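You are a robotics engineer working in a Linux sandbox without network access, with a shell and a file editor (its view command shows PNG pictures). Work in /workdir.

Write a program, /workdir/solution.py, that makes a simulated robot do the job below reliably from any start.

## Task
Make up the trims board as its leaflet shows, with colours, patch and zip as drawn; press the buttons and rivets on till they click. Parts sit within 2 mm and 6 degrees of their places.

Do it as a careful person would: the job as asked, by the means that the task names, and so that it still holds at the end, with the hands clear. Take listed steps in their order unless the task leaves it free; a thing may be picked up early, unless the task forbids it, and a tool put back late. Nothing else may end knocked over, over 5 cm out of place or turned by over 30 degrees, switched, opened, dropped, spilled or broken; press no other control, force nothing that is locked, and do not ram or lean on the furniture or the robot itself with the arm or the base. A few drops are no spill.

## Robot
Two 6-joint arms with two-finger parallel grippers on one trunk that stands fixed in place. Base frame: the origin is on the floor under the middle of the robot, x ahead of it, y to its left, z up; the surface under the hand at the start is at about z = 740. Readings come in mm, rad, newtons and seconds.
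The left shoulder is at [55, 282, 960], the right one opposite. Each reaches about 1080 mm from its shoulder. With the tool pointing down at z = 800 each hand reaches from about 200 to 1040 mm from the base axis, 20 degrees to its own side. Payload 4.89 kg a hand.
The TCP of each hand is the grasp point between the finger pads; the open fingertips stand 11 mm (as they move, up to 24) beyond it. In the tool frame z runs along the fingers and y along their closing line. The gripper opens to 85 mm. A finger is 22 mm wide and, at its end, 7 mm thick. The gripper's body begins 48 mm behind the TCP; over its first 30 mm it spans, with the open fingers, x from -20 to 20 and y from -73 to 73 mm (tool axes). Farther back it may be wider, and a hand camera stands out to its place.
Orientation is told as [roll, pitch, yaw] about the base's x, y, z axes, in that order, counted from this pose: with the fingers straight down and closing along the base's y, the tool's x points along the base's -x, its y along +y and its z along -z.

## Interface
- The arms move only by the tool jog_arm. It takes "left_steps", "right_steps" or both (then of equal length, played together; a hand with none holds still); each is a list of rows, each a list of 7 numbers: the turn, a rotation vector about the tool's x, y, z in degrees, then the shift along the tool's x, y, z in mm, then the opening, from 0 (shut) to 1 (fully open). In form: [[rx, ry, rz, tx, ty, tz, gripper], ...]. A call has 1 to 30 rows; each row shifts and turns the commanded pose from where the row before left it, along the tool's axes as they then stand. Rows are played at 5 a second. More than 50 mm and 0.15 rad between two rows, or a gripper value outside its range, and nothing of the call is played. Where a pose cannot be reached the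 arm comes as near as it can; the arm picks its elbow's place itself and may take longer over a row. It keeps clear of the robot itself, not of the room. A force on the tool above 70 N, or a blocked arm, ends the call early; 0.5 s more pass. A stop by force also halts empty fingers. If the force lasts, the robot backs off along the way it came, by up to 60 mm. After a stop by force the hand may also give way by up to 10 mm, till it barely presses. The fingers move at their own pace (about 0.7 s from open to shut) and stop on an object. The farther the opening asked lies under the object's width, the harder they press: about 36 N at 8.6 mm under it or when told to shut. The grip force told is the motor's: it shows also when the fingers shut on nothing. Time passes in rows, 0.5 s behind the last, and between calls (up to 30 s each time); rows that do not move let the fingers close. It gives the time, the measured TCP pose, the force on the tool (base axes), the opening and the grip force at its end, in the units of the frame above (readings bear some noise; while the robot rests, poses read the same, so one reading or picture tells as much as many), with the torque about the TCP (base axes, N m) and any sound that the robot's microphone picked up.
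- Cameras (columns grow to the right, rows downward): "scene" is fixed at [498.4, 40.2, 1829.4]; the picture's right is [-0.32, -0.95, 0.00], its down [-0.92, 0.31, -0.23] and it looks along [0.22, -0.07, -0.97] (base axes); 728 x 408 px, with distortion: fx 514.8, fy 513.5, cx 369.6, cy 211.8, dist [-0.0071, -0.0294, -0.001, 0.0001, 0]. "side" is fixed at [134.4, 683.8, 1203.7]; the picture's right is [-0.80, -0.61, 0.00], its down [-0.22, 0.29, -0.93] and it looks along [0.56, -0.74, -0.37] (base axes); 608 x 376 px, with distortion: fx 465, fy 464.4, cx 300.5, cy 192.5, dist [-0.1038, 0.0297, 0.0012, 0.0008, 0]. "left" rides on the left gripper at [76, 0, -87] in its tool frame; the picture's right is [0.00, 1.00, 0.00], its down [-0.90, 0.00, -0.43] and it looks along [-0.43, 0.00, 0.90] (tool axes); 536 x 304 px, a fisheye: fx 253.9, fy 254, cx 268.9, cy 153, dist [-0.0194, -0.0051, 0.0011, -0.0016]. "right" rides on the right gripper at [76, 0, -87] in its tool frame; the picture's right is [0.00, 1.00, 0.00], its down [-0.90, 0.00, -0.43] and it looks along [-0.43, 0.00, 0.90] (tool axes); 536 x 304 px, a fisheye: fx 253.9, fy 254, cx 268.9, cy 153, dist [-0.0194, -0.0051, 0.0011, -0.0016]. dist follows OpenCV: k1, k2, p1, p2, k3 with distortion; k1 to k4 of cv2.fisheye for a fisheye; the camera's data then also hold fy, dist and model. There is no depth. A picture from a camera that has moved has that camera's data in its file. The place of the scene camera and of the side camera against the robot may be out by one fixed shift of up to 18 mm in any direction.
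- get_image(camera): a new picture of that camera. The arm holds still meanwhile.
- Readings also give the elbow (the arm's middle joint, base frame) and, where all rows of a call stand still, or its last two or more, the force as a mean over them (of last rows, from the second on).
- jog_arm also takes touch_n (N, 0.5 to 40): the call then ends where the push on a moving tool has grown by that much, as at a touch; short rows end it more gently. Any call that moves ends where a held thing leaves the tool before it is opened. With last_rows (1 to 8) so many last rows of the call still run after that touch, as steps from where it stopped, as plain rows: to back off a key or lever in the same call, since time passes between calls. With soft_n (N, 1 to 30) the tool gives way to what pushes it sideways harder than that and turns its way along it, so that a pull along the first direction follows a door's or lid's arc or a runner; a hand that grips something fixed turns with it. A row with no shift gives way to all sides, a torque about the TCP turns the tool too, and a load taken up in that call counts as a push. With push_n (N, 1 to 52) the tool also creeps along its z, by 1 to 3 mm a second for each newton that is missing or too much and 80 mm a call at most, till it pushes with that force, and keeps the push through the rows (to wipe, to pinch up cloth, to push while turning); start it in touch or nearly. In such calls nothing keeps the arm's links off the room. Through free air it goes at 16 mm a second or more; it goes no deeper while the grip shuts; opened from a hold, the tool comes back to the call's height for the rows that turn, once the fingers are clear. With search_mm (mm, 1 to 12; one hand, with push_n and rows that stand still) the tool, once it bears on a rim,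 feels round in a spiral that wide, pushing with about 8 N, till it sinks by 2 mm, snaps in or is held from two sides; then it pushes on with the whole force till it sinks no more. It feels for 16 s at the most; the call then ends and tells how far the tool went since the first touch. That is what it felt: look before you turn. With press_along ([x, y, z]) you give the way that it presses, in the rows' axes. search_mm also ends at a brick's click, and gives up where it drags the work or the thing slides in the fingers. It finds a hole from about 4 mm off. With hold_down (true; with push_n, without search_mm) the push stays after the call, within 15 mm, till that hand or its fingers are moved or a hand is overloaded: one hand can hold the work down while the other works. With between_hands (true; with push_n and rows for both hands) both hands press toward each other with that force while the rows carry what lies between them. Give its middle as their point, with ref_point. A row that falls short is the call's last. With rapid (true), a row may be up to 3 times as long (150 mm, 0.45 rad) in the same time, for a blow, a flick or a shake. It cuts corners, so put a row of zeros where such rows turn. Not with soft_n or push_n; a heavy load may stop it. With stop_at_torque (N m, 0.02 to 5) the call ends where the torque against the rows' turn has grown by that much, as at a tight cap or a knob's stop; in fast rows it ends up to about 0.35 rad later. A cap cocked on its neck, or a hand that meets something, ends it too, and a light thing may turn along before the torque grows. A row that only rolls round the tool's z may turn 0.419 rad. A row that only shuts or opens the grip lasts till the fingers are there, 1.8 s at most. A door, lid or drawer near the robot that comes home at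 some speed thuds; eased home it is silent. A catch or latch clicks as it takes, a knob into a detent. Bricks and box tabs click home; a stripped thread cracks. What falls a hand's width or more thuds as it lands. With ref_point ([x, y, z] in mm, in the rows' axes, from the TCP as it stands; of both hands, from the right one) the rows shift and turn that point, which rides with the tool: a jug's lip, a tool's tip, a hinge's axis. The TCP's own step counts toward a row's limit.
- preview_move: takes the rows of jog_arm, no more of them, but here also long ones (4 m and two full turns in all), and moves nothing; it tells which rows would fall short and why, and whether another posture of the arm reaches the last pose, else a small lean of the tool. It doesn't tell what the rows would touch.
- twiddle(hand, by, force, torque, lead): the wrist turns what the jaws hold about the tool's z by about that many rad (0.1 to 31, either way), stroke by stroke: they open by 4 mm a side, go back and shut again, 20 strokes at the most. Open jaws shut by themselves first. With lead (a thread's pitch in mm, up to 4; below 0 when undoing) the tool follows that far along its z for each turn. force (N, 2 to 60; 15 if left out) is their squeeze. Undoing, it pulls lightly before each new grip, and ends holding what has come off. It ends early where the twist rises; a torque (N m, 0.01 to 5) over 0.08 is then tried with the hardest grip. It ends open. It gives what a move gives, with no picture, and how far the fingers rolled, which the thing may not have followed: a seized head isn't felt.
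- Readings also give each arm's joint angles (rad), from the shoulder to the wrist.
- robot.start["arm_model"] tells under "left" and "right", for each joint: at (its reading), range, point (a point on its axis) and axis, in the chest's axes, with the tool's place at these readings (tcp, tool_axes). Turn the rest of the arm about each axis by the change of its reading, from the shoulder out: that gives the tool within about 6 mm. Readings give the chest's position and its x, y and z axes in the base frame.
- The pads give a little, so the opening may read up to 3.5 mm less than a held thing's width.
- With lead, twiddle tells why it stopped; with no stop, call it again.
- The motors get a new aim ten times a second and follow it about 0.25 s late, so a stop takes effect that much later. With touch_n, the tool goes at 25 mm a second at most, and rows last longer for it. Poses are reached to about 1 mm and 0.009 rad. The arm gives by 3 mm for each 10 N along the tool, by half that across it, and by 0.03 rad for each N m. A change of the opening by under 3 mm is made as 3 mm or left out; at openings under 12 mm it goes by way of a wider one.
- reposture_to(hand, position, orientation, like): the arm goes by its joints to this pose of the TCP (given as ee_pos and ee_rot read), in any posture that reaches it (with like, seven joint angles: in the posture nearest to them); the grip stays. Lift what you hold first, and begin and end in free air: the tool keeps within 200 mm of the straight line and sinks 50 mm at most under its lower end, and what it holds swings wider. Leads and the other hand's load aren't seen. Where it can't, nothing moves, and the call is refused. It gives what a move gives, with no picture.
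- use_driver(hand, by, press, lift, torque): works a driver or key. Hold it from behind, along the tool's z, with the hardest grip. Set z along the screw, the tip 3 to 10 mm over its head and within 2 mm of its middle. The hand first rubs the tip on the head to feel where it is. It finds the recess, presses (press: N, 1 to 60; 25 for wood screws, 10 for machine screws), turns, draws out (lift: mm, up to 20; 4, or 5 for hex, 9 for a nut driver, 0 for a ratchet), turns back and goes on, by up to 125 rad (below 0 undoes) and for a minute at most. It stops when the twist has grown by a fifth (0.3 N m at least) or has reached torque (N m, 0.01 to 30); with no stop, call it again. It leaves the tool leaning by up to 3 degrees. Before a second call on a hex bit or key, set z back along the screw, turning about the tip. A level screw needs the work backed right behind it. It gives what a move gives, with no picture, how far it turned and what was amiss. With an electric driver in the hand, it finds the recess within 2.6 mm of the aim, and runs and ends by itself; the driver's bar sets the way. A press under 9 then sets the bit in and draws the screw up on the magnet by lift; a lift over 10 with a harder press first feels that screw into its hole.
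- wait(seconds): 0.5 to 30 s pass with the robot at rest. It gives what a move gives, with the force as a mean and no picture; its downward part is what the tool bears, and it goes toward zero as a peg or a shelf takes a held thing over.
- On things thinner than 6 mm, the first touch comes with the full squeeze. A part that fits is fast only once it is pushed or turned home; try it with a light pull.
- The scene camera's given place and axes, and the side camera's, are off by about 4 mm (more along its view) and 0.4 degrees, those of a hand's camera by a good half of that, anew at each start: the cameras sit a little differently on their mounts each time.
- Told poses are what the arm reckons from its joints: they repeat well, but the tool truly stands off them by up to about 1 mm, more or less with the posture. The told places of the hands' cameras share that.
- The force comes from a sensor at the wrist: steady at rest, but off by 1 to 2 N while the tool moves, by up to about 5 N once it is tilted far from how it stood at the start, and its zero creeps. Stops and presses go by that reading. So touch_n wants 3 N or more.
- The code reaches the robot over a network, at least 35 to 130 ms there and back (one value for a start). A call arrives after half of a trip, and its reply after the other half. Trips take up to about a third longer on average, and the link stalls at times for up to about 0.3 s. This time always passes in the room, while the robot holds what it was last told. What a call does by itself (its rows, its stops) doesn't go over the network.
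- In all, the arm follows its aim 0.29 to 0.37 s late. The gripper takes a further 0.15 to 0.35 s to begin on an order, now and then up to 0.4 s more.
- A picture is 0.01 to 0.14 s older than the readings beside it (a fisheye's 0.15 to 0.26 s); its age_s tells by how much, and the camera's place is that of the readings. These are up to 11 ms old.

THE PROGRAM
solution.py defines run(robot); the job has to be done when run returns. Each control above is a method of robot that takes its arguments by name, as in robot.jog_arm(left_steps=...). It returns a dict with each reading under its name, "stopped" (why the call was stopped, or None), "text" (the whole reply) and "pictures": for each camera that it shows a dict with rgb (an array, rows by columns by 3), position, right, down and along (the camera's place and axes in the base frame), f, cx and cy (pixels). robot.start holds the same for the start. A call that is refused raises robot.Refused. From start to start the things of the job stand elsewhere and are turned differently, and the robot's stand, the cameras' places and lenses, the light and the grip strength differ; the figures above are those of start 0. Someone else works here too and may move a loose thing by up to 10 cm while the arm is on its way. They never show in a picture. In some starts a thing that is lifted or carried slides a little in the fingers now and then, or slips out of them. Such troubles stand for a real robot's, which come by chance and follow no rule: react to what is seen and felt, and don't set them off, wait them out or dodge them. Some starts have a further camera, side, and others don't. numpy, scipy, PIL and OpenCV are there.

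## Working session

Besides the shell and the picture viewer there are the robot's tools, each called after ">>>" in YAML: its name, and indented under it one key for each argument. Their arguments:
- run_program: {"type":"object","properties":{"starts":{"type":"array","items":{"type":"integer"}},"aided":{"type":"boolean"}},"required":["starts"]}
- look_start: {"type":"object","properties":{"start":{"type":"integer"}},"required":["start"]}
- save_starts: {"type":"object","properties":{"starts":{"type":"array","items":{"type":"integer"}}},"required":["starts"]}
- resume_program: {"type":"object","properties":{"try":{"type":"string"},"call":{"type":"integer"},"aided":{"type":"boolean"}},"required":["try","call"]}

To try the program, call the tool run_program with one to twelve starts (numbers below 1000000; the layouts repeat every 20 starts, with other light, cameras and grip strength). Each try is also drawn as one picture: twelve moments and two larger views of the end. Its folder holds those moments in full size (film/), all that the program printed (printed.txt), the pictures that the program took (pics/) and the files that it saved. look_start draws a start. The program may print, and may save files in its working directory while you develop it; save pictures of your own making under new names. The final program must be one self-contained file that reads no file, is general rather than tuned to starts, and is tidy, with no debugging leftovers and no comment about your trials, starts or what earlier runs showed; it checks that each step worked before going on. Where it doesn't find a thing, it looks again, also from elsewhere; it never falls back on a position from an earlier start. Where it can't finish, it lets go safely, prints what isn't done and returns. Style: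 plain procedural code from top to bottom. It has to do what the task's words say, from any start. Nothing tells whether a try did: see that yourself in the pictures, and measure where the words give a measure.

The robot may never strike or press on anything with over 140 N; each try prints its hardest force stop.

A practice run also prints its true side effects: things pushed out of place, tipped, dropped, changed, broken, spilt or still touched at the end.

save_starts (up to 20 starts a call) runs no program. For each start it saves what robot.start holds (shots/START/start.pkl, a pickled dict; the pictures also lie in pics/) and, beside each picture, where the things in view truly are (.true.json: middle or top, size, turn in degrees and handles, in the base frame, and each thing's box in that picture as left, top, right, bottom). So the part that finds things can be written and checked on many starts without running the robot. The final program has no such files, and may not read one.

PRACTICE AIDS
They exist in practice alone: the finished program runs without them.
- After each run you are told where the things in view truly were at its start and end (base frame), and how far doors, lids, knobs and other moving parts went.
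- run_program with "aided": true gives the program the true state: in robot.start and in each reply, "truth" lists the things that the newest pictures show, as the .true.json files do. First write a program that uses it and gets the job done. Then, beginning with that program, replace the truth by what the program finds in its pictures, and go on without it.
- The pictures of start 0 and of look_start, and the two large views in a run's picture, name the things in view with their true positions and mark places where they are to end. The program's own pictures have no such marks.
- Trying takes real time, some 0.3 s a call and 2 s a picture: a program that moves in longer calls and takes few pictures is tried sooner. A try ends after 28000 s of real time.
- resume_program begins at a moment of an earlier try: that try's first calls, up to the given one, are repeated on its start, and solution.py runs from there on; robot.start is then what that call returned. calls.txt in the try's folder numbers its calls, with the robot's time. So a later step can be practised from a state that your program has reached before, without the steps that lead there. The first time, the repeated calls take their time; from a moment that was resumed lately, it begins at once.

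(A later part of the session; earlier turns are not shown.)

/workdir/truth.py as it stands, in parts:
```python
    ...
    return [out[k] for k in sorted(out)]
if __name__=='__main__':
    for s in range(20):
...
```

View /workdir/v/a.png

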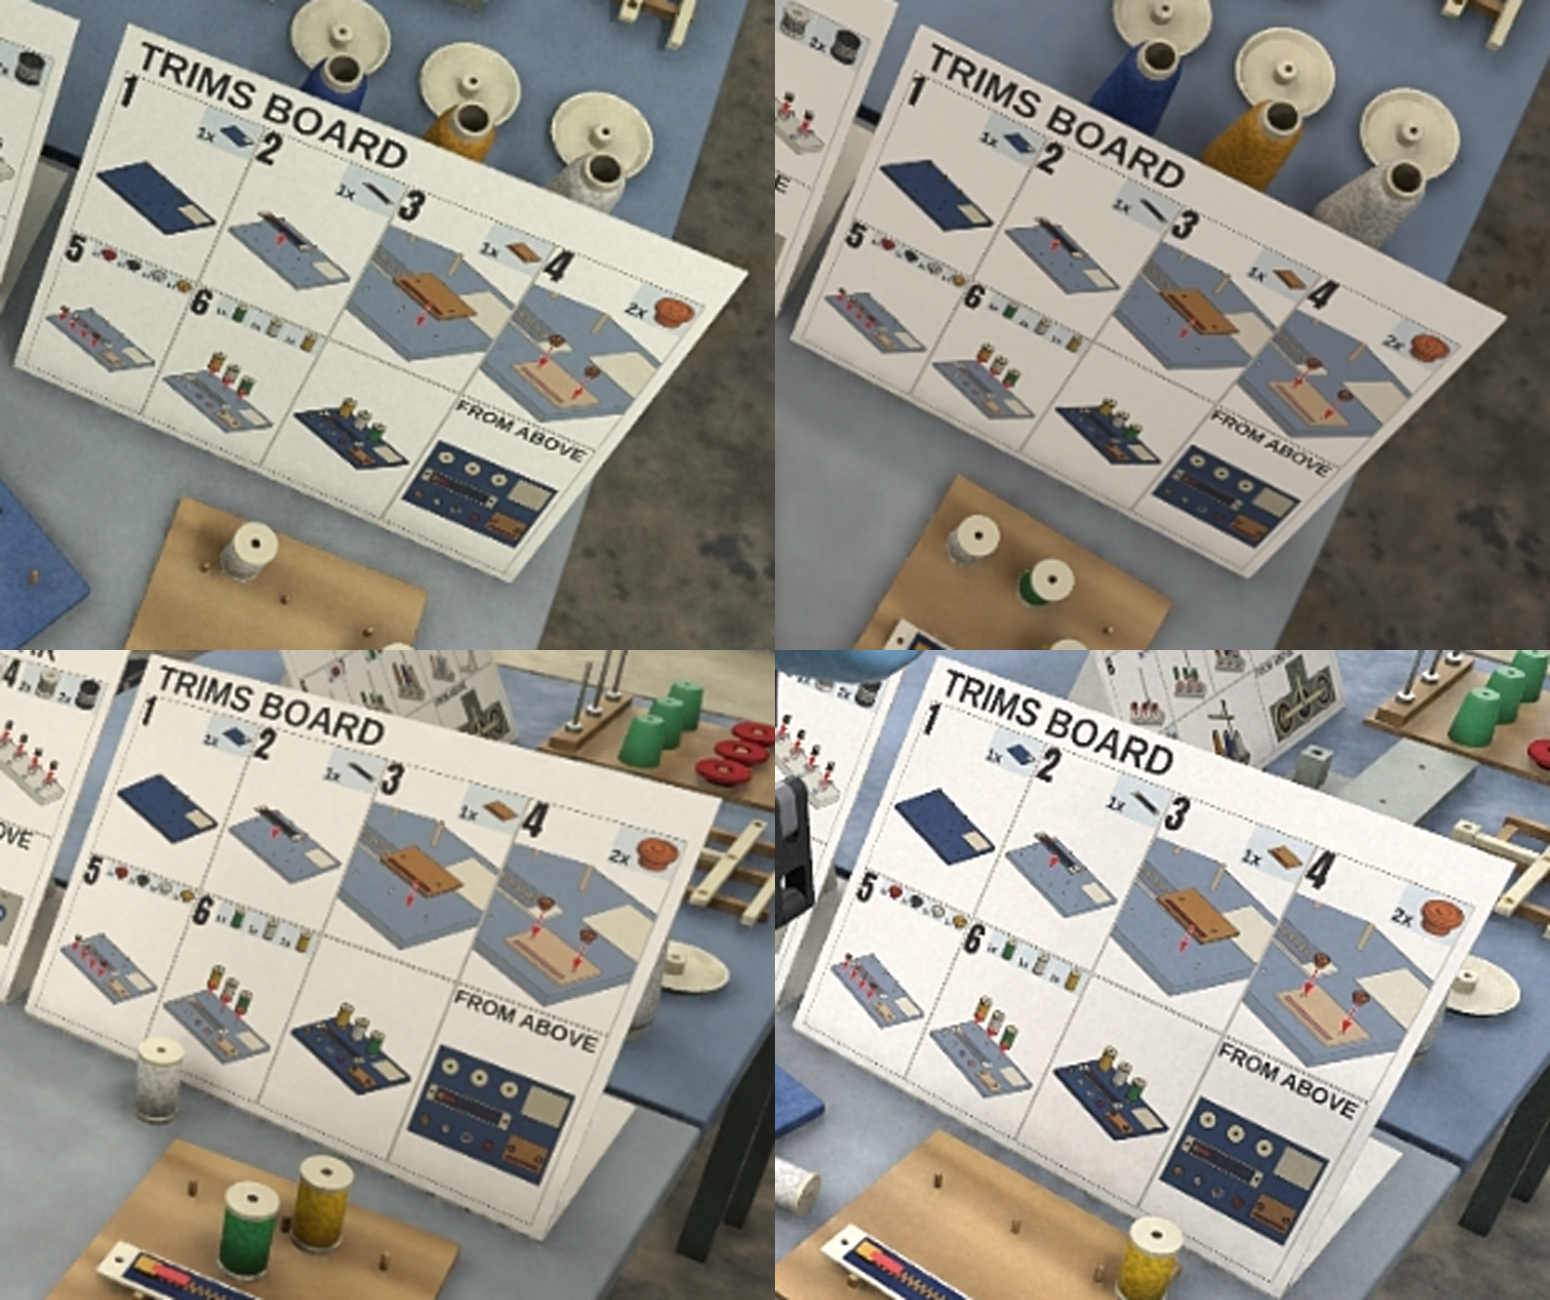

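```bash
cd /workdir; cat > xlib.py <<'E'
import numpy as np, cv2, pickle, time
from scipy.spatial.transform import Rotation as Rot
R0=np.diag([-1.,1.,-1.])
def rpy(r,p,y): return Rot.from_euler('xyz',[r,p,y]).as_matrix()@R0
def deg(r,p,y): return rpy(*np.radians([r,p,y]))
S={}
LOG=[]
def init(robot):
    S['robot']=robot; S['r']=robot.start; S['g']={h:min(1,robot.start[h+'_finger_gap']/85) for h in('left','right')}
    S['truth']={}
    upd(robot.start)
def upd(r):
    if 'left_ee_pos' in r: S['r']=r
    if r.get('truth'): S['truth']=r['truth']
    return r
def pose(h):
    return np.array(S['r'][h+'_ee_pos'],float), rpy(*S['r'][h+'_ee_rot'])
def rows_to(p0,Ra,p1,Rb,g,step=40,astep=0.13):
    rv=Rot.from_matrix(Ra.T@Rb).as_rotvec()
    n=max(1,int(np.ceil(max(np.linalg.norm(p1-p0)/step,np.linalg.norm(rv)/astep))))
    rows=[];R=Ra
    for i in range(n):
        rows.append([*np.degrees(rv/n),*(R.T@(p1-p0)/n),g]); R=R@Rot.from_rotvec(rv/n).as_matrix()
    return [[float(x) for x in r] for r in rows]
def move(h,p,R=None,g=None,step=40,**kw):
    p0,Ra=pose(h)
    if R is None:R=Ra
    if g is not None:S['g'][h]=g
    rows=rows_to(p0,Ra,np.array(p,float),R,S['g'][h],step)
    for i in range(0,len(rows),30):
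        r=upd(S['robot'].jog_arm(**{h+'_steps':rows[i:i+30]},**kw))
        if r['stopped']: print('STOPPED',r['stopped']);break
    p1,Rb=pose(h)
    print(h,'move',np.round(p,1),'err',np.round(p1-p,2),np.round(np.degrees(Rot.from_matrix(R.T@Rb).as_rotvec()),2),'F',r[h+'_wrist_force'],'gap',r[h+'_finger_gap'],'t',r['t'],list(r['pictures']))
    return r
def grip(h,g):
    S['g'][h]=g
    r=upd(S['robot'].jog_arm(**{h+'_steps':[[0,0,0,0,0,0,g]]}))
    print(h,'grip',g,r[h+'_finger_gap'],r[h+'_grip_force'],r[h+'_wrist_force'],r['t'])
    return r
def snap(c,tag=''):
    r=upd(S['robot'].get_image(camera=c))
    p=dict(r['pictures'][c]); p['cam']=c; p['tag']=tag; p['read']={k:v for k,v in r.items() if k!='pictures'}
    LOG.append(p); return p
def save():
    pickle.dump(LOG,open('log.pkl','wb'))
CAM=np.array([76.,0,-87]); ALONG=np.array([-0.43,0,0.9028])
def look(h,target,R,dist,tag=''):
    move(h,np.array(target)-R@(CAM+ALONG*dist),R)
    return snap(h,tag)
E
cat > x1.py <<'E'
def run(robot):
    init(robot)
    print(robot.start.get('truth'))
    grip('right',1)
    r=move('right',[600,-250,1050],deg(0,-30,0)); print(r['text'])
    p=snap('right'); print(p['read']['text'])
    for y,z in ((-245,880),(-400,810),(-300,810),(-190,810),(-90,810),(-190,920),(-300,920),(-400,920)):
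        look('right',[875+(z-740)*0.5,y,z],deg(0,-25,0),300 if y==-245 else 175)
    move('right',[600,-250,1050],deg(0,0,0))
    look('right',[723,-291,760],deg(0,0,0),260)
    look('right',[723,-291,760],deg(0,0,0),195)
    look('right',[654,-29,752],deg(0,0,0),280)
    look('right',[654,-29,752],deg(0,0,0),190)
    look('right',[654,-29,752],deg(0,25,0),230)
    move('right',[600,-300,1050],deg(0,0,0))
    look('left',[728,279,760],deg(0,0,0),240)
    look('left',[676,242,760],deg(0,0,0),160)
    look('left',[780,260,760],deg(0,0,0),160)
    look('left',[700,340,760],deg(0,0,0),160)
    save()
E
cat xlib.py x1.py > solution.py
```

```text
(no output)
```

>>> run_program:
  starts: [0]
  aided: true

```text
start 0: the program ran to its end; ended at 36 s after 39 calls; force stops 0; side effects: none; picture: runs/002_start0/film.png
truly, at the start (base frame, mm): trims board middle [654.0, -29.0, 761.0], turned 92.0 degrees; sample spool middle [778.0, -370.0, 775.0], turned 149.0 degrees; sample spool middle [671.0, -209.0, 775.0], turned 98.0 degrees; sample spool middle [639.0, -368.0, 755.0], turned 90.0 degrees; waist patch middle [676.0, 242.0, 758.0], turned -106.0 degrees; zip card middle [723.0, -291.0, 761.0], turned -86.0 degrees; tack button middle [774.0, 240.0, 761.0], turned -106.0 degrees; tack button middle [801.0, 337.0, 761.0], turned -106.0 degrees; tack button middle [761.0, 192.0, 761.0], turned -106.0 degrees; tack button middle [788.0, 288.0, 761.0], turned -106.0 degrees; patch rivet middle [710.0, 362.0, 759.0], turned -106.0 degrees; patch rivet middle [698.0, 319.0, 759.0], turned -106.0 degrees; button board middle [728.0, 279.0, 749.0], turned -106.0 degrees; spool board middle [768.0, -288.0, 750.0], turned -86.0 degrees
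truly, at the end (base frame, mm): trims board middle [654.0, -29.0, 761.0], turned 92.0 degrees; sample spool middle [778.0, -370.0, 775.0], turned 149.0 degrees; sample spool middle [671.0, -209.0, 775.0], turned 98.0 degrees; sample spool middle [639.0, -368.0, 755.0], turned 90.0 degrees; waist patch middle [676.0, 242.0, 758.0], turned -106.0 degrees; zip card middle [723.0, -291.0, 761.0], turned -86.0 degrees; tack button middle [774.0, 240.0, 761.0], turned -106.0 degrees; tack button middle [801.0, 337.0, 761.0], turned -106.0 degrees; tack button middle [761.0, 192.0, 761.0], turned -106.0 degrees; tack button middle [788.0, 288.0, 761.0], turned -106.0 degrees; patch rivet middle [710.0, 362.0, 759.0], turned -106.0 degrees; patch rivet middle [698.0, 319.0, 759.0], turned -106.0 degrees; button board middle [728.0, 279.0, 749.0], turned -106.0 degrees; tension bar leaflet middle [1004.0, 195.0, 873.0], turned -90.0 degrees; spool board middle [768.0, -288.0, 750.0], turned -86.0 degrees; disc board middle [810.0, 250.0, 441.0], turned -90.0 degrees
.1]
right_moment: [-0.18, 0.05, -0.07]
right_finger_gap: 85.1
right_grip_force: 0.1
right_joint angles: [0.084, -0.012, 0.0, 2.044, 2.55, 1.609, 0.075]
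right_elbow: [54.0, -413.0, 1385.1]
right joints allow a turn about the tool's z of: [2.967, -3.142]
chest position: [0.2, 0.1, 959.9]
chest axes: [[1.0, 0.0, -0.0001], [0.0, 1.0, 0.0], [0.0001, 0.0, 1.0]]
taken
right move [ 819.3 -245.  1024.2] err [0.13 0.5  0.48] [ 0.35  0.08 -0.1 ] F [1.1, 0.7, -0.2] gap 85.1 t 5.3 []
right move [ 880.7 -400.   874.7] err [ 1.12 -0.5  -0.06] [-0.2  -0.21  0.05] F [0.8, 0.8, -0.4] gap 85.1 t 7.2 []
right move [ 880.7 -300.   874.7] err [-0.68 -0.3   0.24] [-0.07 -0.27  0.1 ] F [0.3, 0.6, -0.1] gap 85.1 t 8.6 []
right move [ 880.7 -190.   874.7] err [ 0.02  1.2  -0.16] [ 0.24  0.31 -0.1 ] F [0.0, 0.8, -0.3] gap 85.1 t 9.9 []
right move [880.7 -90.  874.7] err [-0.08 -0.5  -0.56] [-0.07 -0.21  0.1 ] F [1.0, 0.8, -0.7] gap 85.1 t 11.3 []
right move [ 935.7 -190.   984.7] err [ 0.42  0.1  -0.16] [ 0.1   0.02 -0.16] F [0.9, 0.5, -0.4] gap 85.1 t 13.2 []
right move [ 935.7 -300.   984.7] err [ 0.22 -0.5   0.24] [ 0.04  0.02 -0.16] F [0.5, 0.9, -0.1] gap 85.1 t 14.5 []
right move [ 935.7 -400.   984.7] err [ 0.22  1.1  -0.36] [-0.07  0.02 -0.16] F [0.3, 0.8, -0.3] gap 85.1 t 15.9 []
right move [ 600 -250 1050] err [0.4 0.4 0.1] [-0.29 -0.12  0.29] F [0.1, 0.3, -0.6] gap 85.1 t 18.7 []
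right move [ 687.2 -291.   907.7] err [-0.2  -0.4   0.57] [-0.23  0.   -0.23] F [-0.5, -0.3, -0.1] gap 85.1 t 20.4 []
right move [ 715.2 -291.   849. ] err [-0.15  0.1  -0.35] [0.4  0.17 0.29] F [0.0, -0.4, -0.4] gap 85.1 t 21.6 []
right move [609.6 -29.  917.8] err [-0.8  -0.1   0.72] [ 0.23 -0.23 -0.23] F [-0.6, -0.1, -0.2] gap 85.1 t 23.9 []
right move [648.3 -29.  836.5] err [-0.3   0.2  -0.03] [-0.4   0.29  0.29] F [-0.6, 0.2, 0.2] gap 85.1 t 25.3 []
right move [684.2 -29.  871. ] err [-0.53  0.   -0.02] [-0.05 -0.08 -0.26] F [-0.6, -0.3, -0.5] gap 85.1 t 26.9 []
right move [ 600 -300 1050] err [0.  0.4 0.8] [0.11 0.   0.  ] F [-0.2, 0.2, -0.1] gap 85.1 t 29.4 []
left move [700.8 279.  889.7] err [-0.3   0.4   0.03] [ 0.11  0.23 -0.  ] F [-0.4, -0.2, 0.1] gap 85.1 t 31.1 []
left move [683.2 242.  817.4] err [ 0.6   0.4  -0.35] [0. 0. 0.] F [0.2, 0.0, -0.3] gap 85.1 t 32.5 []
left move [787.2 260.  817.4] err [0.   0.4  0.55] [-0.29 -0.29 -0.  ] F [-0.8, 0.5, -0.5] gap 85.1 t 34.0 []
left move [707.2 340.  817.4] err [-0.3  -0.8  -0.25] [0.17 0.   0.  ] F [-0.1, -0.4, -0.4] gap 85.1 t 35.5 []
```

```bash
cd /workdir; ls runs/002_start0 runs/002_start0/pics; head -c 7000 runs/002_start0/printed.txt | tail -c 4300 | head -60; head -5 runs/002_start0/calls.txt | cut -c1-300; cat > mont.py <<'E'
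import sys,pickle,cv2,numpy as np
def mont(ims,cols,scale,out,labels=None):
    o=[]
    for i,im in enumerate(ims):
        if im.ndim==2: im=np.dstack([im]*3)
        im=cv2.resize(np.ascontiguousarray(np.clip(im,0,255).astype(np.uint8)[:,:,::-1]),None,fx=scale,fy=scale,interpolation=cv2.INTER_CUBIC if scale>=1 else cv2.INTER_AREA)
        if labels: cv2.putText(im,str(labels[i]),(3,14),0,0.5,(0,255,255),1)
        o.append(im)
    H=max(i.shape[0] for i in o);W=max(i.shape[1] for i in o)
    o=[cv2.copyMakeBorder(i,0,H-i.shape[0],0,W-i.shape[1],0) for i in o]
    while len(o)%cols:o.append(np.zeros_like(o[0]))
    cv2.imwrite(out,np.vstack([np.hstack(o[i:i+cols]) for i in range(0,len(o),cols)]))
if __name__=='__main__':
    L=pickle.load(open(sys.argv[1]+'/log.pkl','rb'))
    idx=eval(sys.argv[2])
    mont([L[i]['rgb'][::-1,::-1] if L[i]['cam'] in('left','right') else L[i]['rgb'] for i in idx],int(sys.argv[3]),float(sys.argv[4]),'v/a.png' if len(sys.argv)<6 else sys.argv[5],[f"{i} {L[i]['tag']}" for i in idx])
E
python3 mont.py runs/002_start0 "[1,2,3,4,6,7]" 2 1.5; python3 mont.py runs/002_start0 "[10,11,13,14,15,16]" 2 1.5 v/b.png
```

```text
runs/002_start0:
calls.txt
film
film.png
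log.pkl
pics
printed.txt
solution.py

runs/002_start0/pics:
000_left.json
000_left.png
000_right.json
000_right.png
000_scene.json
000_scene.png
000_side.json
000_side.png
003_right.json
003_right.png
006_right.json
006_right.png
008_right.json
008_right.png
010_right.json
010_right.png
012_right.json
012_right.png
015_right.json
015_right.png
017_right.json
017_right.png
019_right.json
019_right.png
021_right.json
021_right.png
025_right.json
025_right.png
027_right.json
027_right.png
030_right.json
030_right.png
032_right.json
032_right.png
034_right.json
034_right.png
038_left.json
038_left.png
040_left.json
040_left.png
042_left.json
042_left.png
045_left.json
045_left.png
'centre': [723.0, -291.0, 761.0], 'size': [160.0, 32.0, 9.0], 'yaw': -86.0, 'tilt': 0, 'foot_top_z': [757.0, 766.0]}, {'name': 'tack button', 'centre': [774.0, 240.0, 761.0], 'size': [20.0, 20.0, 10.0], 'yaw': -106.0, 'tilt': 0, 'foot_top_z': [756.0, 766.0]}, {'name': 'tack button', 'centre': [801.0, 337.0, 761.0], 'size': [20.0, 20.0, 10.0], 'yaw': -106.0, 'tilt': 0, 'foot_top_z': [756.0, 766.0]}, {'name': 'tack button', 'centre': [761.0, 192.0, 761.0], 'size': [20.0, 20.0, 10.0], 'yaw': -106.0, 'tilt': 0, 'foot_top_z': [756.0, 766.0]}, {'name': 'tack button', 'centre': [788.0, 288.0, 761.0], 'size': [20.0, 20.0, 10.0], 'yaw': -106.0, 'tilt': 0, 'foot_top_z': [756.0, 766.0]}, {'name': 'patch rivet', 'centre': [710.0, 362.0, 759.0], 'size': [14.0, 14.0, 7.0], 'yaw': -106.0, 'tilt': 0, 'foot_top_z': [756.0, 763.0]}, {'name': 'patch rivet', 'centre': [698.0, 319.0, 759.0], 'size': [14.0, 14.0, 7.0], 'yaw': -106.0, 'tilt': 0, 'foot_top_z': [756.0, 763.0]}, {'name': 'button board', 'centre': [728.0, 279.0, 749.0], 'size': [200.0, 200.0, 19.0], 'yaw': -106.0, 'tilt': 0, 'foot_top_z': [740.0, 759.0]}, {'name':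 'spool board', 'centre': [768.0, -288.0, 750.0], 'size': [200.0, 200.0, 20.0], 'yaw': -86.0, 'tilt': 0, 'foot_top_z': [740.0, 760.0]}]
right grip 1 85.1 0.1 [0.1, -0.2, -0.3] 1.6
right move [ 600 -250 1050] err [ 0.4 -0.1  0.3] [-0.17  0.21  0.1 ] F [0.4, 1.2, -0.1] gap 85.1 t 3.3 []
t: 3.3
left_ee_pos: [559.5, 268.3, 1029.6]
left_ee_rot: [-0.002, 0.0, 0.0]
left_wrist_force: [0.3, -0.1, 0.1]
left_moment: [0.02, 0.03, 0.01]
left_finger_gap: 85.1
left_grip_force: 0.1
left_joint angles: [0.035, 0.068, 0.0, 1.794, 1.862, 1.569, 0.035]
left_elbow: [87.7, 412.1, 1383.9]
right_ee_pos: [600.4, -250.1, 1050.3]
right_ee_rot: [0.004, -0.52, -0.002]
right_wrist_force: [0.4, 1.2, -0.1]
right_moment: [-0.18, 0.05, -0.07]
right_finger_gap: 85.1
right_grip_force: 0.1
right_joint angles: [0.084, -0.012, 0.0, 2.044, 2.55, 1.609, 0.075]
right_elbow: [54.0, -413.0, 1385.1]
right joints allow a turn about the tool's z of: [2.967, -3.142]
chest position: [0.2, 0.1, 959.9]
chest axes: [[1.0, 0.0, -0.0001], [0.0, 1.0, 0.0], [0.0001, 0.0, 1.0]]
taken
right move [ 819.3 -245.  1024.2] err [0.13 0.5  0.48] [ 0.35  0.08 -0.1 ] F [1.1, 0.7, -0.2] gap 85.1 t 5.3 []
right move [ 880.7 -400.   874.7] err [ 1.12 -0.5  -0.06] [-0.2  -0.21  0.05] F [0.8, 0.8, -0.4] gap 85.1 t 7.2 []
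right move [ 880.7 -300.   874.7] err [-0.68 -0.3   0.24] [-0.07 -0.27  0.1 ] F [0.3, 0.6, -0.1] gap 85.1 t 8.6 []
right move [ 880.7 -190.   874.7] err [ 0.02  1.2  -0.16] [ 0.24  0.31 -0.1 ] F [0.0, 0.8, -0.3] gap 85.1 t 9.9 []
right move [880.7 -90.  874.7] err [-0.08 -0.5  -0.56] [-0.07 -0.21  0.1 ] F [1.0, 0.8, -0.7] gap 85.1 t 11.3 []
right move [ 935.7 -190.   984.7] err [ 0.42  0.1  -0.16] [ 0.1   0.02 -0.16] F [0.9, 0.5, -0.4] gap 85.1 t 13.2 []
right move [ 935.7 -300.   984.7] err [ 0.22 -0.5   0.24] [ 0.04  0.02 -0.16] F [0.5, 0.9, -0.1] gap 85.1 t 14.5 []
right move [ 935.7 -400.   984.7] err [ 0.22  1.1  -0.36] [-0.07  0.02 -0.16] F [0.3, 0.8, -0.3] gap 85.1 t 15.9 []
right move [ 600 -250 1050] err [0.4 0.4 0.1] [-0.29 -0.12  0.29] F [0.1, 0.3, -0.6] gap 85.1 t 18.7 []
right move [ 687.2 -291.   907.7] err [-0.2  -0.4   0.57] [-0.23  0.   -0.23] F [-0.5, -0.3, -0.1] gap 85.1 t 20.4 []
right move [ 715.2 -291.   849. ] err [-0.15  0.1  -0.35] [0.4  0.17 0.29] F [0.0, -0.4, -0.4] gap 85.1 t 21.6 []
right move [609.6 -29.  917.8] err [-0.8  -0.1   0.72] [ 0.23 -0.23 -0.23] F [-0.6, -0.1, -0.2] gap 85.1 t 23.9 []
right move [648.3 -29.  836.5] err [-0.3   0.2  -0.03] [-0.4   0.29  0.29] F [-0.6, 0.2, 0.2] gap 85.1 t 25.3 []
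right move [684.2 -29.  871. ] err [-0.53  0.   -0.02] [-0.05 -0.08 -0.26] F [-0.6, -0.3, -0.5] gap 85.1 t 26.9 []
right move [ 600 -300 1050] err [0.  0.4 0.8] [0.11 0.   0.  ] F [-0.2, 0.2, -0.1] gap 85.1 t 29.4 []
left move [700.8 279.  889.7] err [-0.3   0.4   0.03] [ 0.11  0.23 -0.  ] F [-0.4, -0.2, 0.1] gap 85.1 t 31.1 []
left move [683.2 242.  817.4] err [ 0.6   0.4  -0.35] [0. 0. 0.] F [0.2, 0.0, -0.3] gap 85.1 t 32.5 []
left move [787.2 260.  817.4] err [0.   0.4  0.55] [-0.29 -0.29 -0.  ] F [-0.8, 0.5, -0.5] gap 85.1 t 34.0 []
left move [707.2 340.  817.4] err [-0.3  -0.8  -0.25] [0.17 0.   0.  ] F [-0.1, -0.4, -0.4] gap 85.1 t 35.5 []
1 1.6 s jog_arm
2 3.3 s jog_arm
3 3.3 s get_image
4 5.3 s jog_arm
5 5.3 s get_image
```

View /workdir/v/a.png

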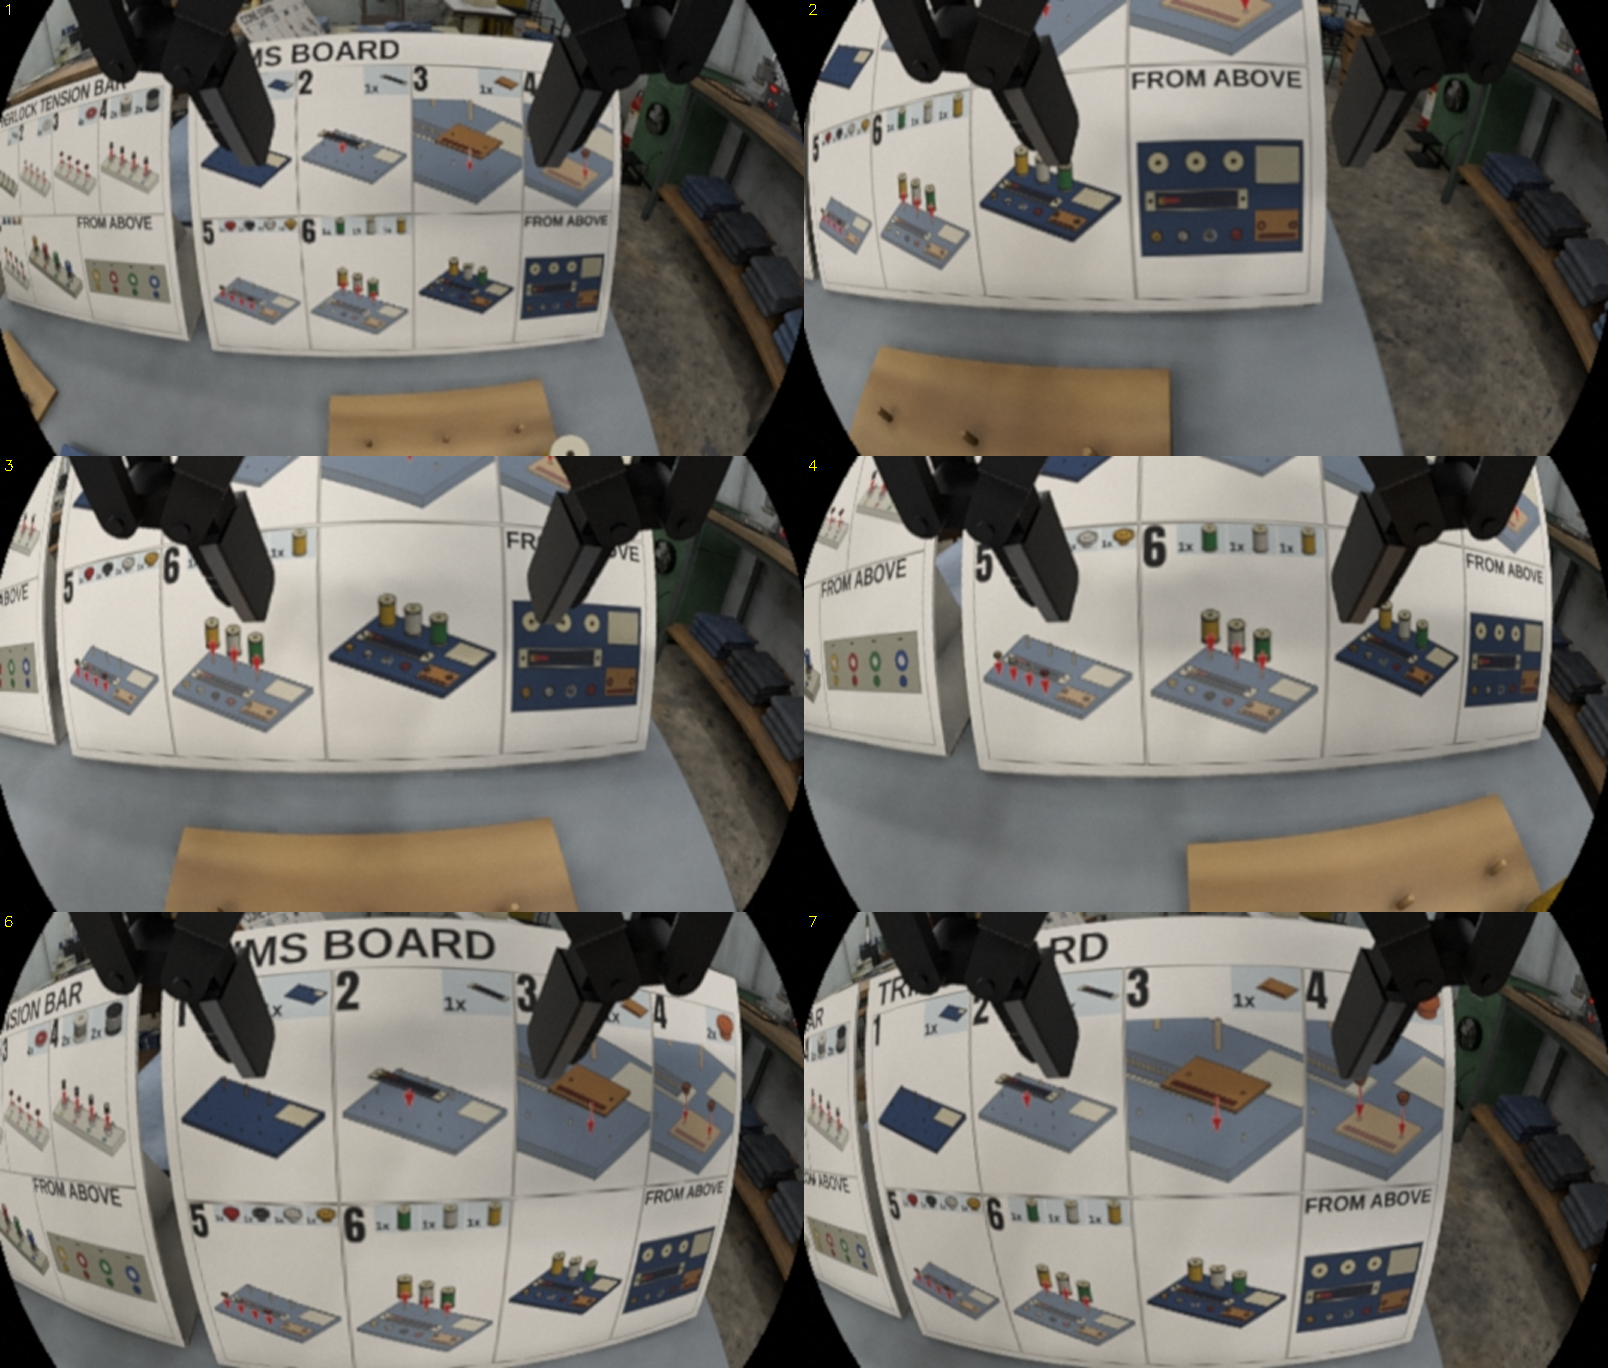

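View /workdir/v/b.png

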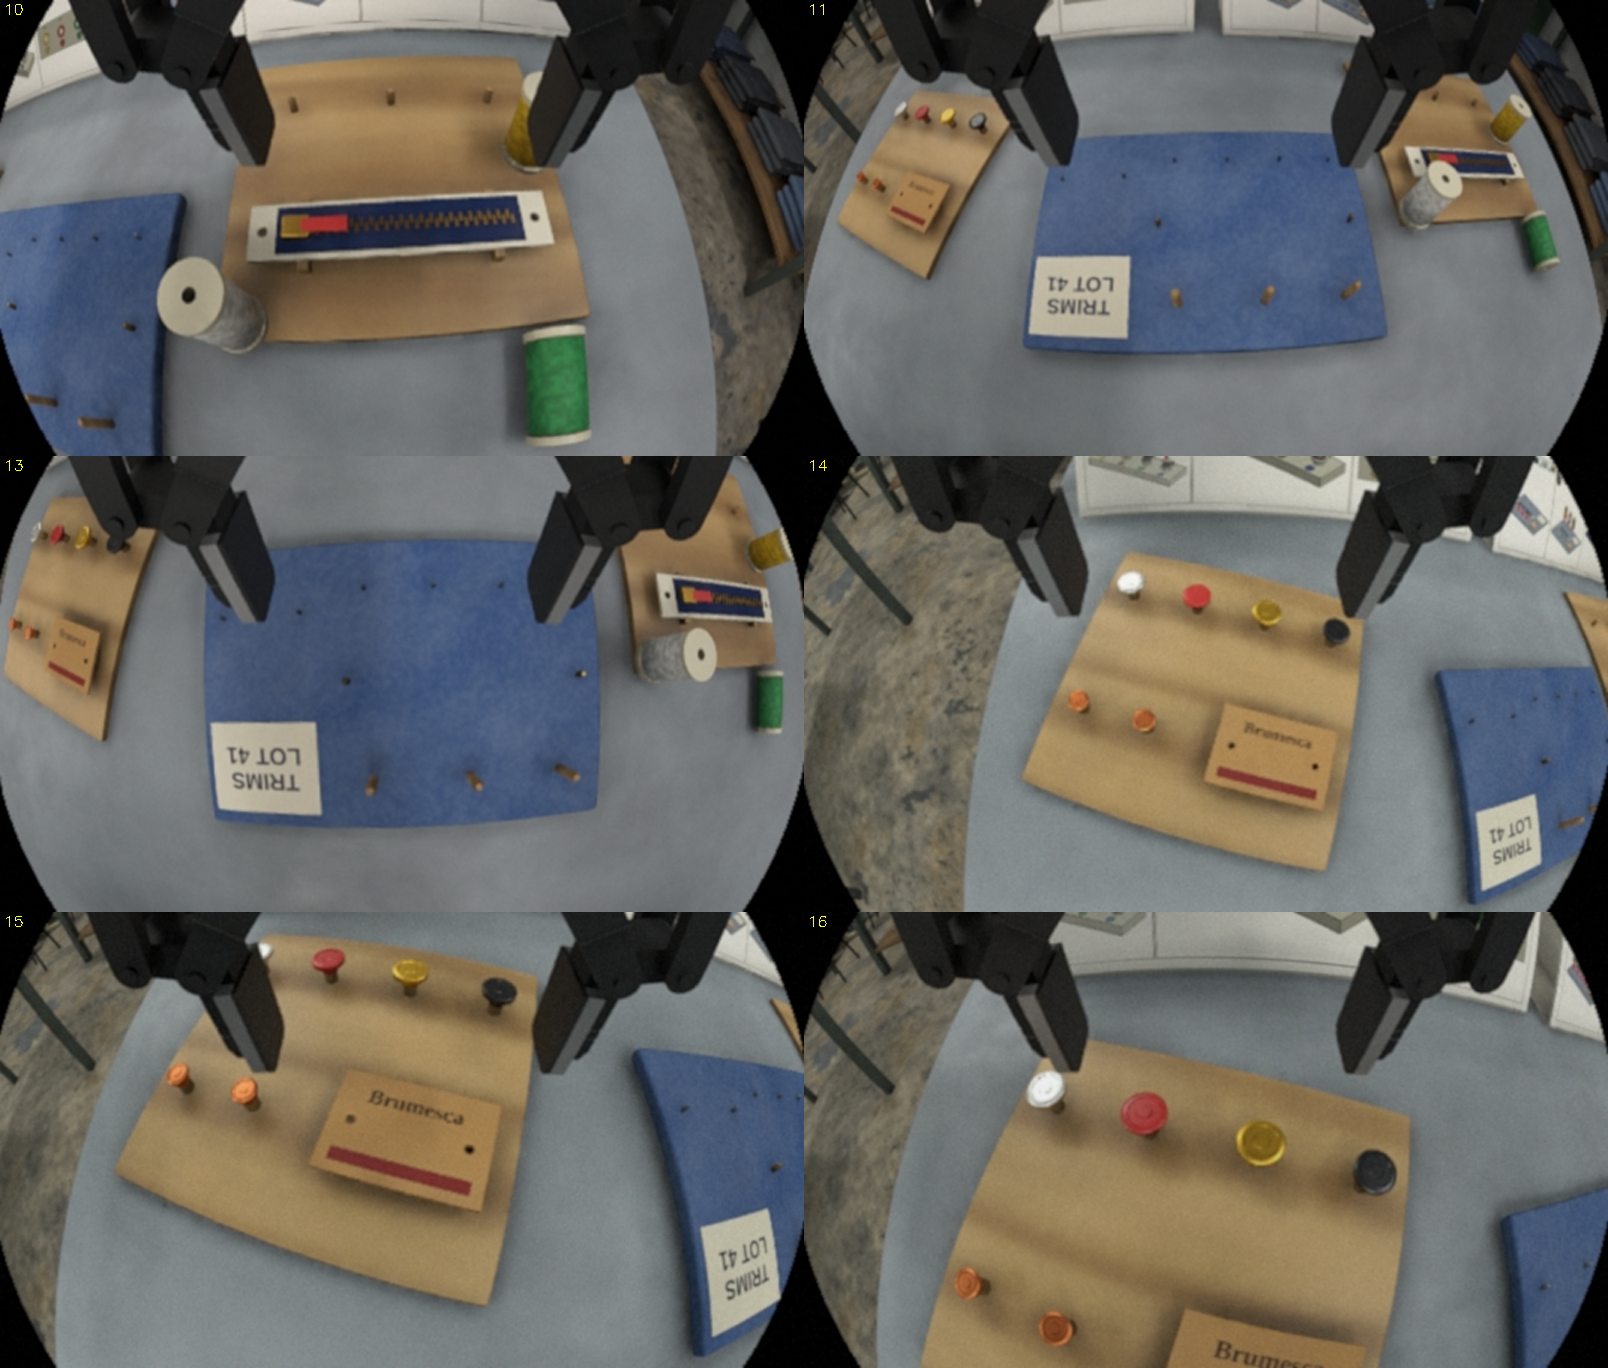

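```bash
cd /workdir; python3 -c "
import pickle,numpy as np
from mont import mont
L=pickle.load(open('runs/002_start0/log.pkl','rb'))
f=lambda i,x,y:L[i]['rgb'][::-1,::-1][y:y+90,x:x+130].astype(float)*1.3
mont([f(2,212,88),f(3,210,80),f(4,105,100),f(4,220,98)],2,6,'v/a.png')"
```

```text
(no output)
```

View /workdir/v/a.png

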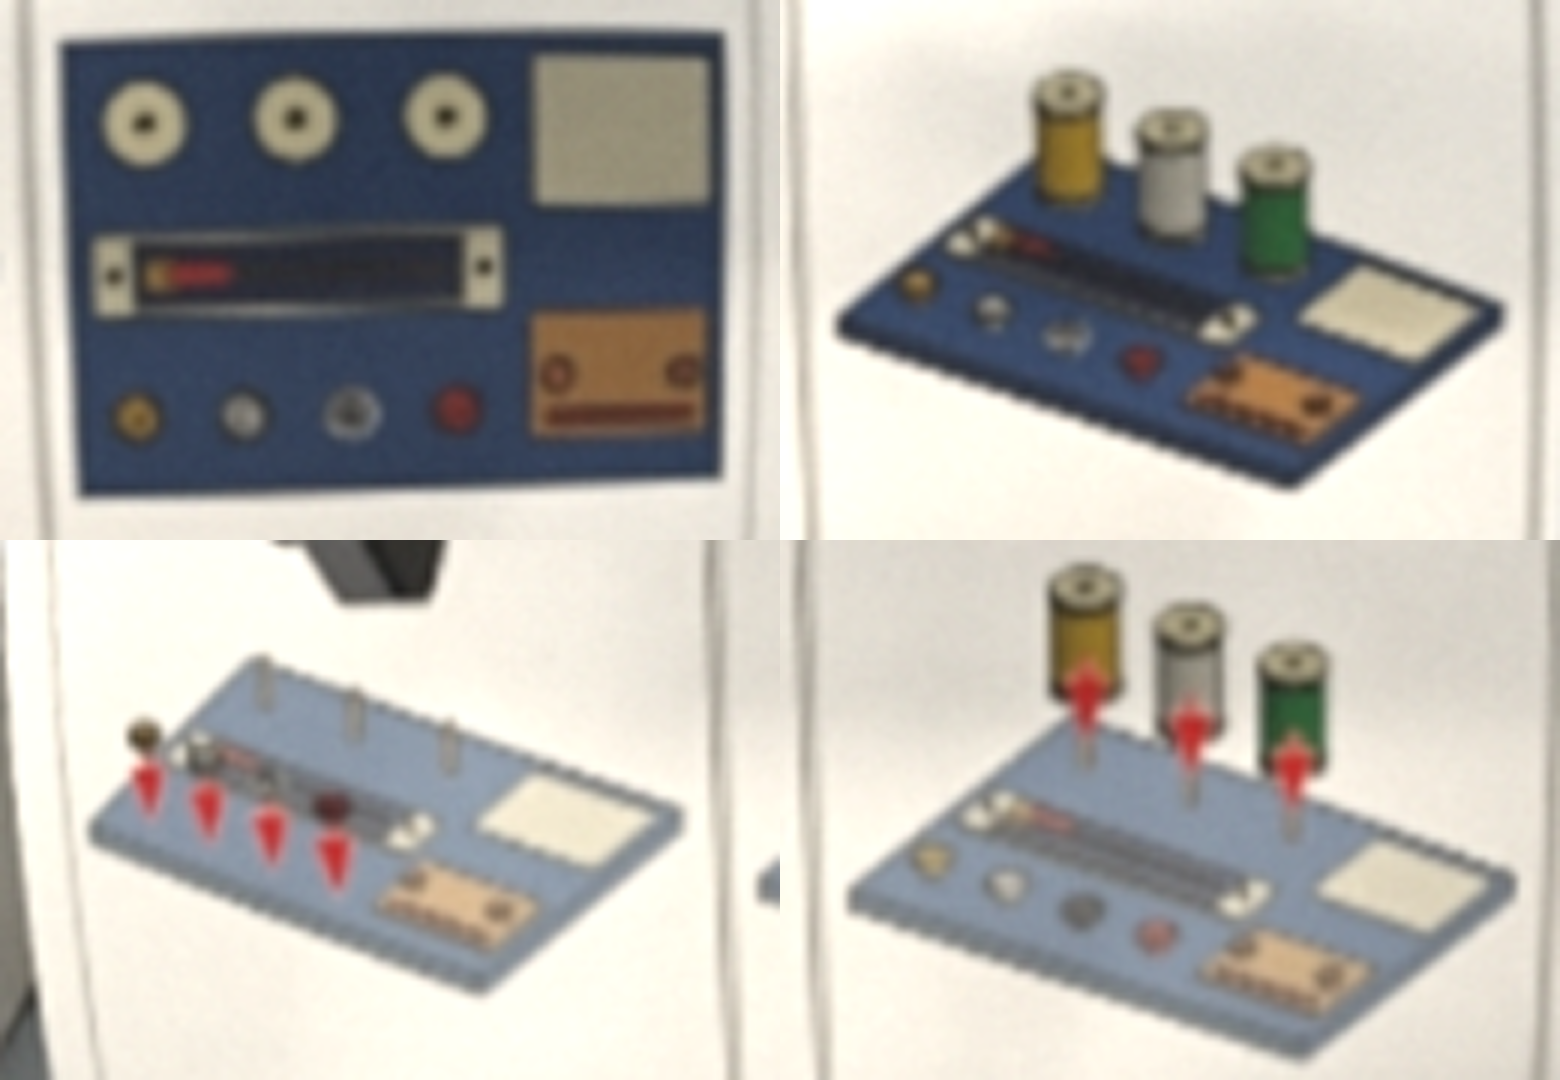

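```bash
cd /workdir; cat > x1.py <<'E'
def run(robot):
    init(robot)
    B=np.array([654,-29,752.]); a=np.radians(92); M=np.array([[np.cos(a),-np.sin(a),0],[np.sin(a),np.cos(a),0],[0,0,1]])
    h='right'
    look(h,B,deg(0,0,0),300)
    for yaw in (0,80,160,-80,-160):
        if yaw==-80: look(h,B,deg(0,0,20),200,'board')
        look(h,B,deg(0,0,yaw),230,'board')
        for q in ((-80,-40),(10,-40),(90,-30),(-60,40),(60,40)):
            look(h,B+M@[*q,0],deg(0,0,yaw),175 if q[1]>0 else 165,'board')
    look(h,B,deg(0,0,-80),300)
    look(h,[723,-291,760],deg(0,0,0),300)
    for yaw in (0,90,170,0,-90):
        look(h,[723,-291,760],deg(0,0,yaw),190,'zip')
        look(h,[639,-368,755],deg(0,0,yaw),190,'lying')
        move(h,[639,-368,825],deg(0,0,yaw)); snap(h,'lying')
    move('right',[500,-300,950],deg(0,0,0))
    for g in (1,.7,.5,.3,.15,0):
        grip(h,g); robot.wait(seconds=0.5); snap(h,'fingers')
    h='left'
    look('left',[728,279,760],deg(0,0,0),240)
    for yaw in (0,90,170,0,-90):
        look('left',[676,242,760],deg(0,0,yaw),140,'patch')
        look('left',[780,260,760],deg(0,0,yaw),135,'buttons')
        look('left',[700,340,760],deg(0,0,yaw),135,'rivets')
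    look('left',[700,340,760],deg(0,0,0),200,'rivets')
    move(h,[640,300,785],deg(0,-25,0)); snap(h,'low')
    move(h,[740,270,795],deg(0,-25,0)); snap(h,'low')
    move(h,[700,270,900],deg(0,0,0))
    move(h,[620,30,900],deg(0,0,0))
    move(h,[700,30,790],deg(0,-15,0)); snap(h,'low')
    save()
E
sed -i "s/^    print(h,'move'/    if S.get('v'): print(h,'move'/" xlib.py
cat xlib.py x1.py > solution.py
```

```text
(no output)
```

>>> run_program:
  starts: [0]

```text
start 0: the program ran to its end; ended at 157 s after 159 calls; force stops 0; side effects: none; picture: runs/003_start0/film.png
truly, at the start (base frame, mm): trims board middle [654.0, -29.0, 761.0], turned 92.0 degrees; sample spool middle [778.0, -370.0, 775.0], turned 149.0 degrees; sample spool middle [671.0, -209.0, 775.0], turned 98.0 degrees; sample spool middle [639.0, -368.0, 755.0], turned 90.0 degrees; waist patch middle [676.0, 242.0, 758.0], turned -106.0 degrees; zip card middle [723.0, -291.0, 761.0], turned -86.0 degrees; tack button middle [774.0, 240.0, 761.0], turned -106.0 degrees; tack button middle [801.0, 337.0, 761.0], turned -106.0 degrees; tack button middle [761.0, 192.0, 761.0], turned -106.0 degrees; tack button middle [788.0, 288.0, 761.0], turned -106.0 degrees; patch rivet middle [710.0, 362.0, 759.0], turned -106.0 degrees; patch rivet middle [698.0, 319.0, 759.0], turned -106.0 degrees; button board middle [728.0, 279.0, 749.0], turned -106.0 degrees; spool board middle [768.0, -288.0, 750.0], turned -86.0 degrees
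truly, at the end (base frame, mm): trims board middle [654.0, -29.0, 761.0], turned 92.0 degrees; sample spool middle [778.0, -370.0, 775.0], turned 149.0 degrees; sample spool middle [671.0, -209.0, 775.0], turned 98.0 degrees; sample spool middle [639.0, -368.0, 755.0], turned 90.0 degrees; waist patch middle [676.0, 242.0, 758.0], turned -106.0 degrees; zip card middle [723.0, -291.0, 761.0], turned -86.0 degrees; tack button middle [774.0, 240.0, 761.0], turned -106.0 degrees; tack button middle [801.0, 337.0, 761.0], turned -106.0 degrees; tack button middle [761.0, 192.0, 761.0], turned -106.0 degrees; tack button middle [788.0, 288.0, 761.0], turned -106.0 degrees; patch rivet middle [710.0, 362.0, 759.0], turned -106.0 degrees; patch rivet middle [698.0, 319.0, 759.0], turned -106.0 degrees; button board middle [728.0, 279.0, 749.0], turned -106.0 degrees; spool board middle [768.0, -288.0, 750.0], turned -86.0 degrees; tension bar leaflet middle [1004.0, 195.0, 873.0], turned -90.0 degrees; trims board leaflet middle [1005.0, -255.0, 873.0], turned -88.0 degrees
right grip 1 85.1 0.1 [-0.3, 0.5, -0.3] 95.1
right grip 0.7 59.2 0.0 [-0.1, 0.2, -0.3] 97.5
right grip 0.5 42.5 0.0 [-0.1, 0.0, -0.3] 100.1
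right grip 0.3 25.2 0.1 [0.0, 0.4, -0.1] 102.7
right grip 0.15 13.3 0.0 [-0.2, -0.1, -0.4] 105.1
right grip 0 0.0 27.1 [0.0, 0.2, -0.4] 107.5
```

```bash
cd /workdir; python3 -c "
import pickle,numpy as np
from xlib import *
L=pickle.load(open('runs/003_start0/log.pkl','rb'))
print([(i,p['tag']) for i,p in enumerate(L) if p['tag']!='board'])
for p in L[::9]:
    h=p['cam'];R=rpy(*p['read'][h+'_ee_rot']);t=np.array(p['read'][h+'_ee_pos'])
    C=np.array([p['right'],p['down'],p['along']]).T
    print(h,np.round(R.T@(p['position']-t),2),np.round((R.T@C).T.ravel(),4))
print(L[0]['read'].keys())
"; python3 mont.py runs/003_start0 "[2,4,5,35,41,52,70,72]" 2 1.5
```

```text
[(0, ''), (32, ''), (33, ''), (34, 'zip'), (35, 'lying'), (36, 'lying'), (37, 'zip'), (38, 'lying'), (39, 'lying'), (40, 'zip'), (41, 'lying'), (42, 'lying'), (43, 'zip'), (44, 'lying'), (45, 'lying'), (46, 'zip'), (47, 'lying'), (48, 'lying'), (49, 'fingers'), (50, 'fingers'), (51, 'fingers'), (52, 'fingers'), (53, 'fingers'), (54, 'fingers'), (55, ''), (56, 'patch'), (57, 'buttons'), (58, 'rivets'), (59, 'patch'), (60, 'buttons'), (61, 'rivets'), (62, 'patch'), (63, 'buttons'), (64, 'rivets'), (65, 'patch'), (66, 'buttons'), (67, 'rivets'), (68, 'patch'), (69, 'buttons'), (70, 'rivets'), (71, 'rivets'), (72, 'low'), (73, 'low'), (74, 'low')]Traceback (most recent call last):
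  File "<string>", line 7, in <module>
    h=p['cam'];R=rpy(*p['read'][h+'_ee_rot']);t=np.array(p['read'][h+'_ee_pos'])
                      ~~~~~~~~~^^^^^^^^^^^^^
KeyError: 'right_ee_rot'
```

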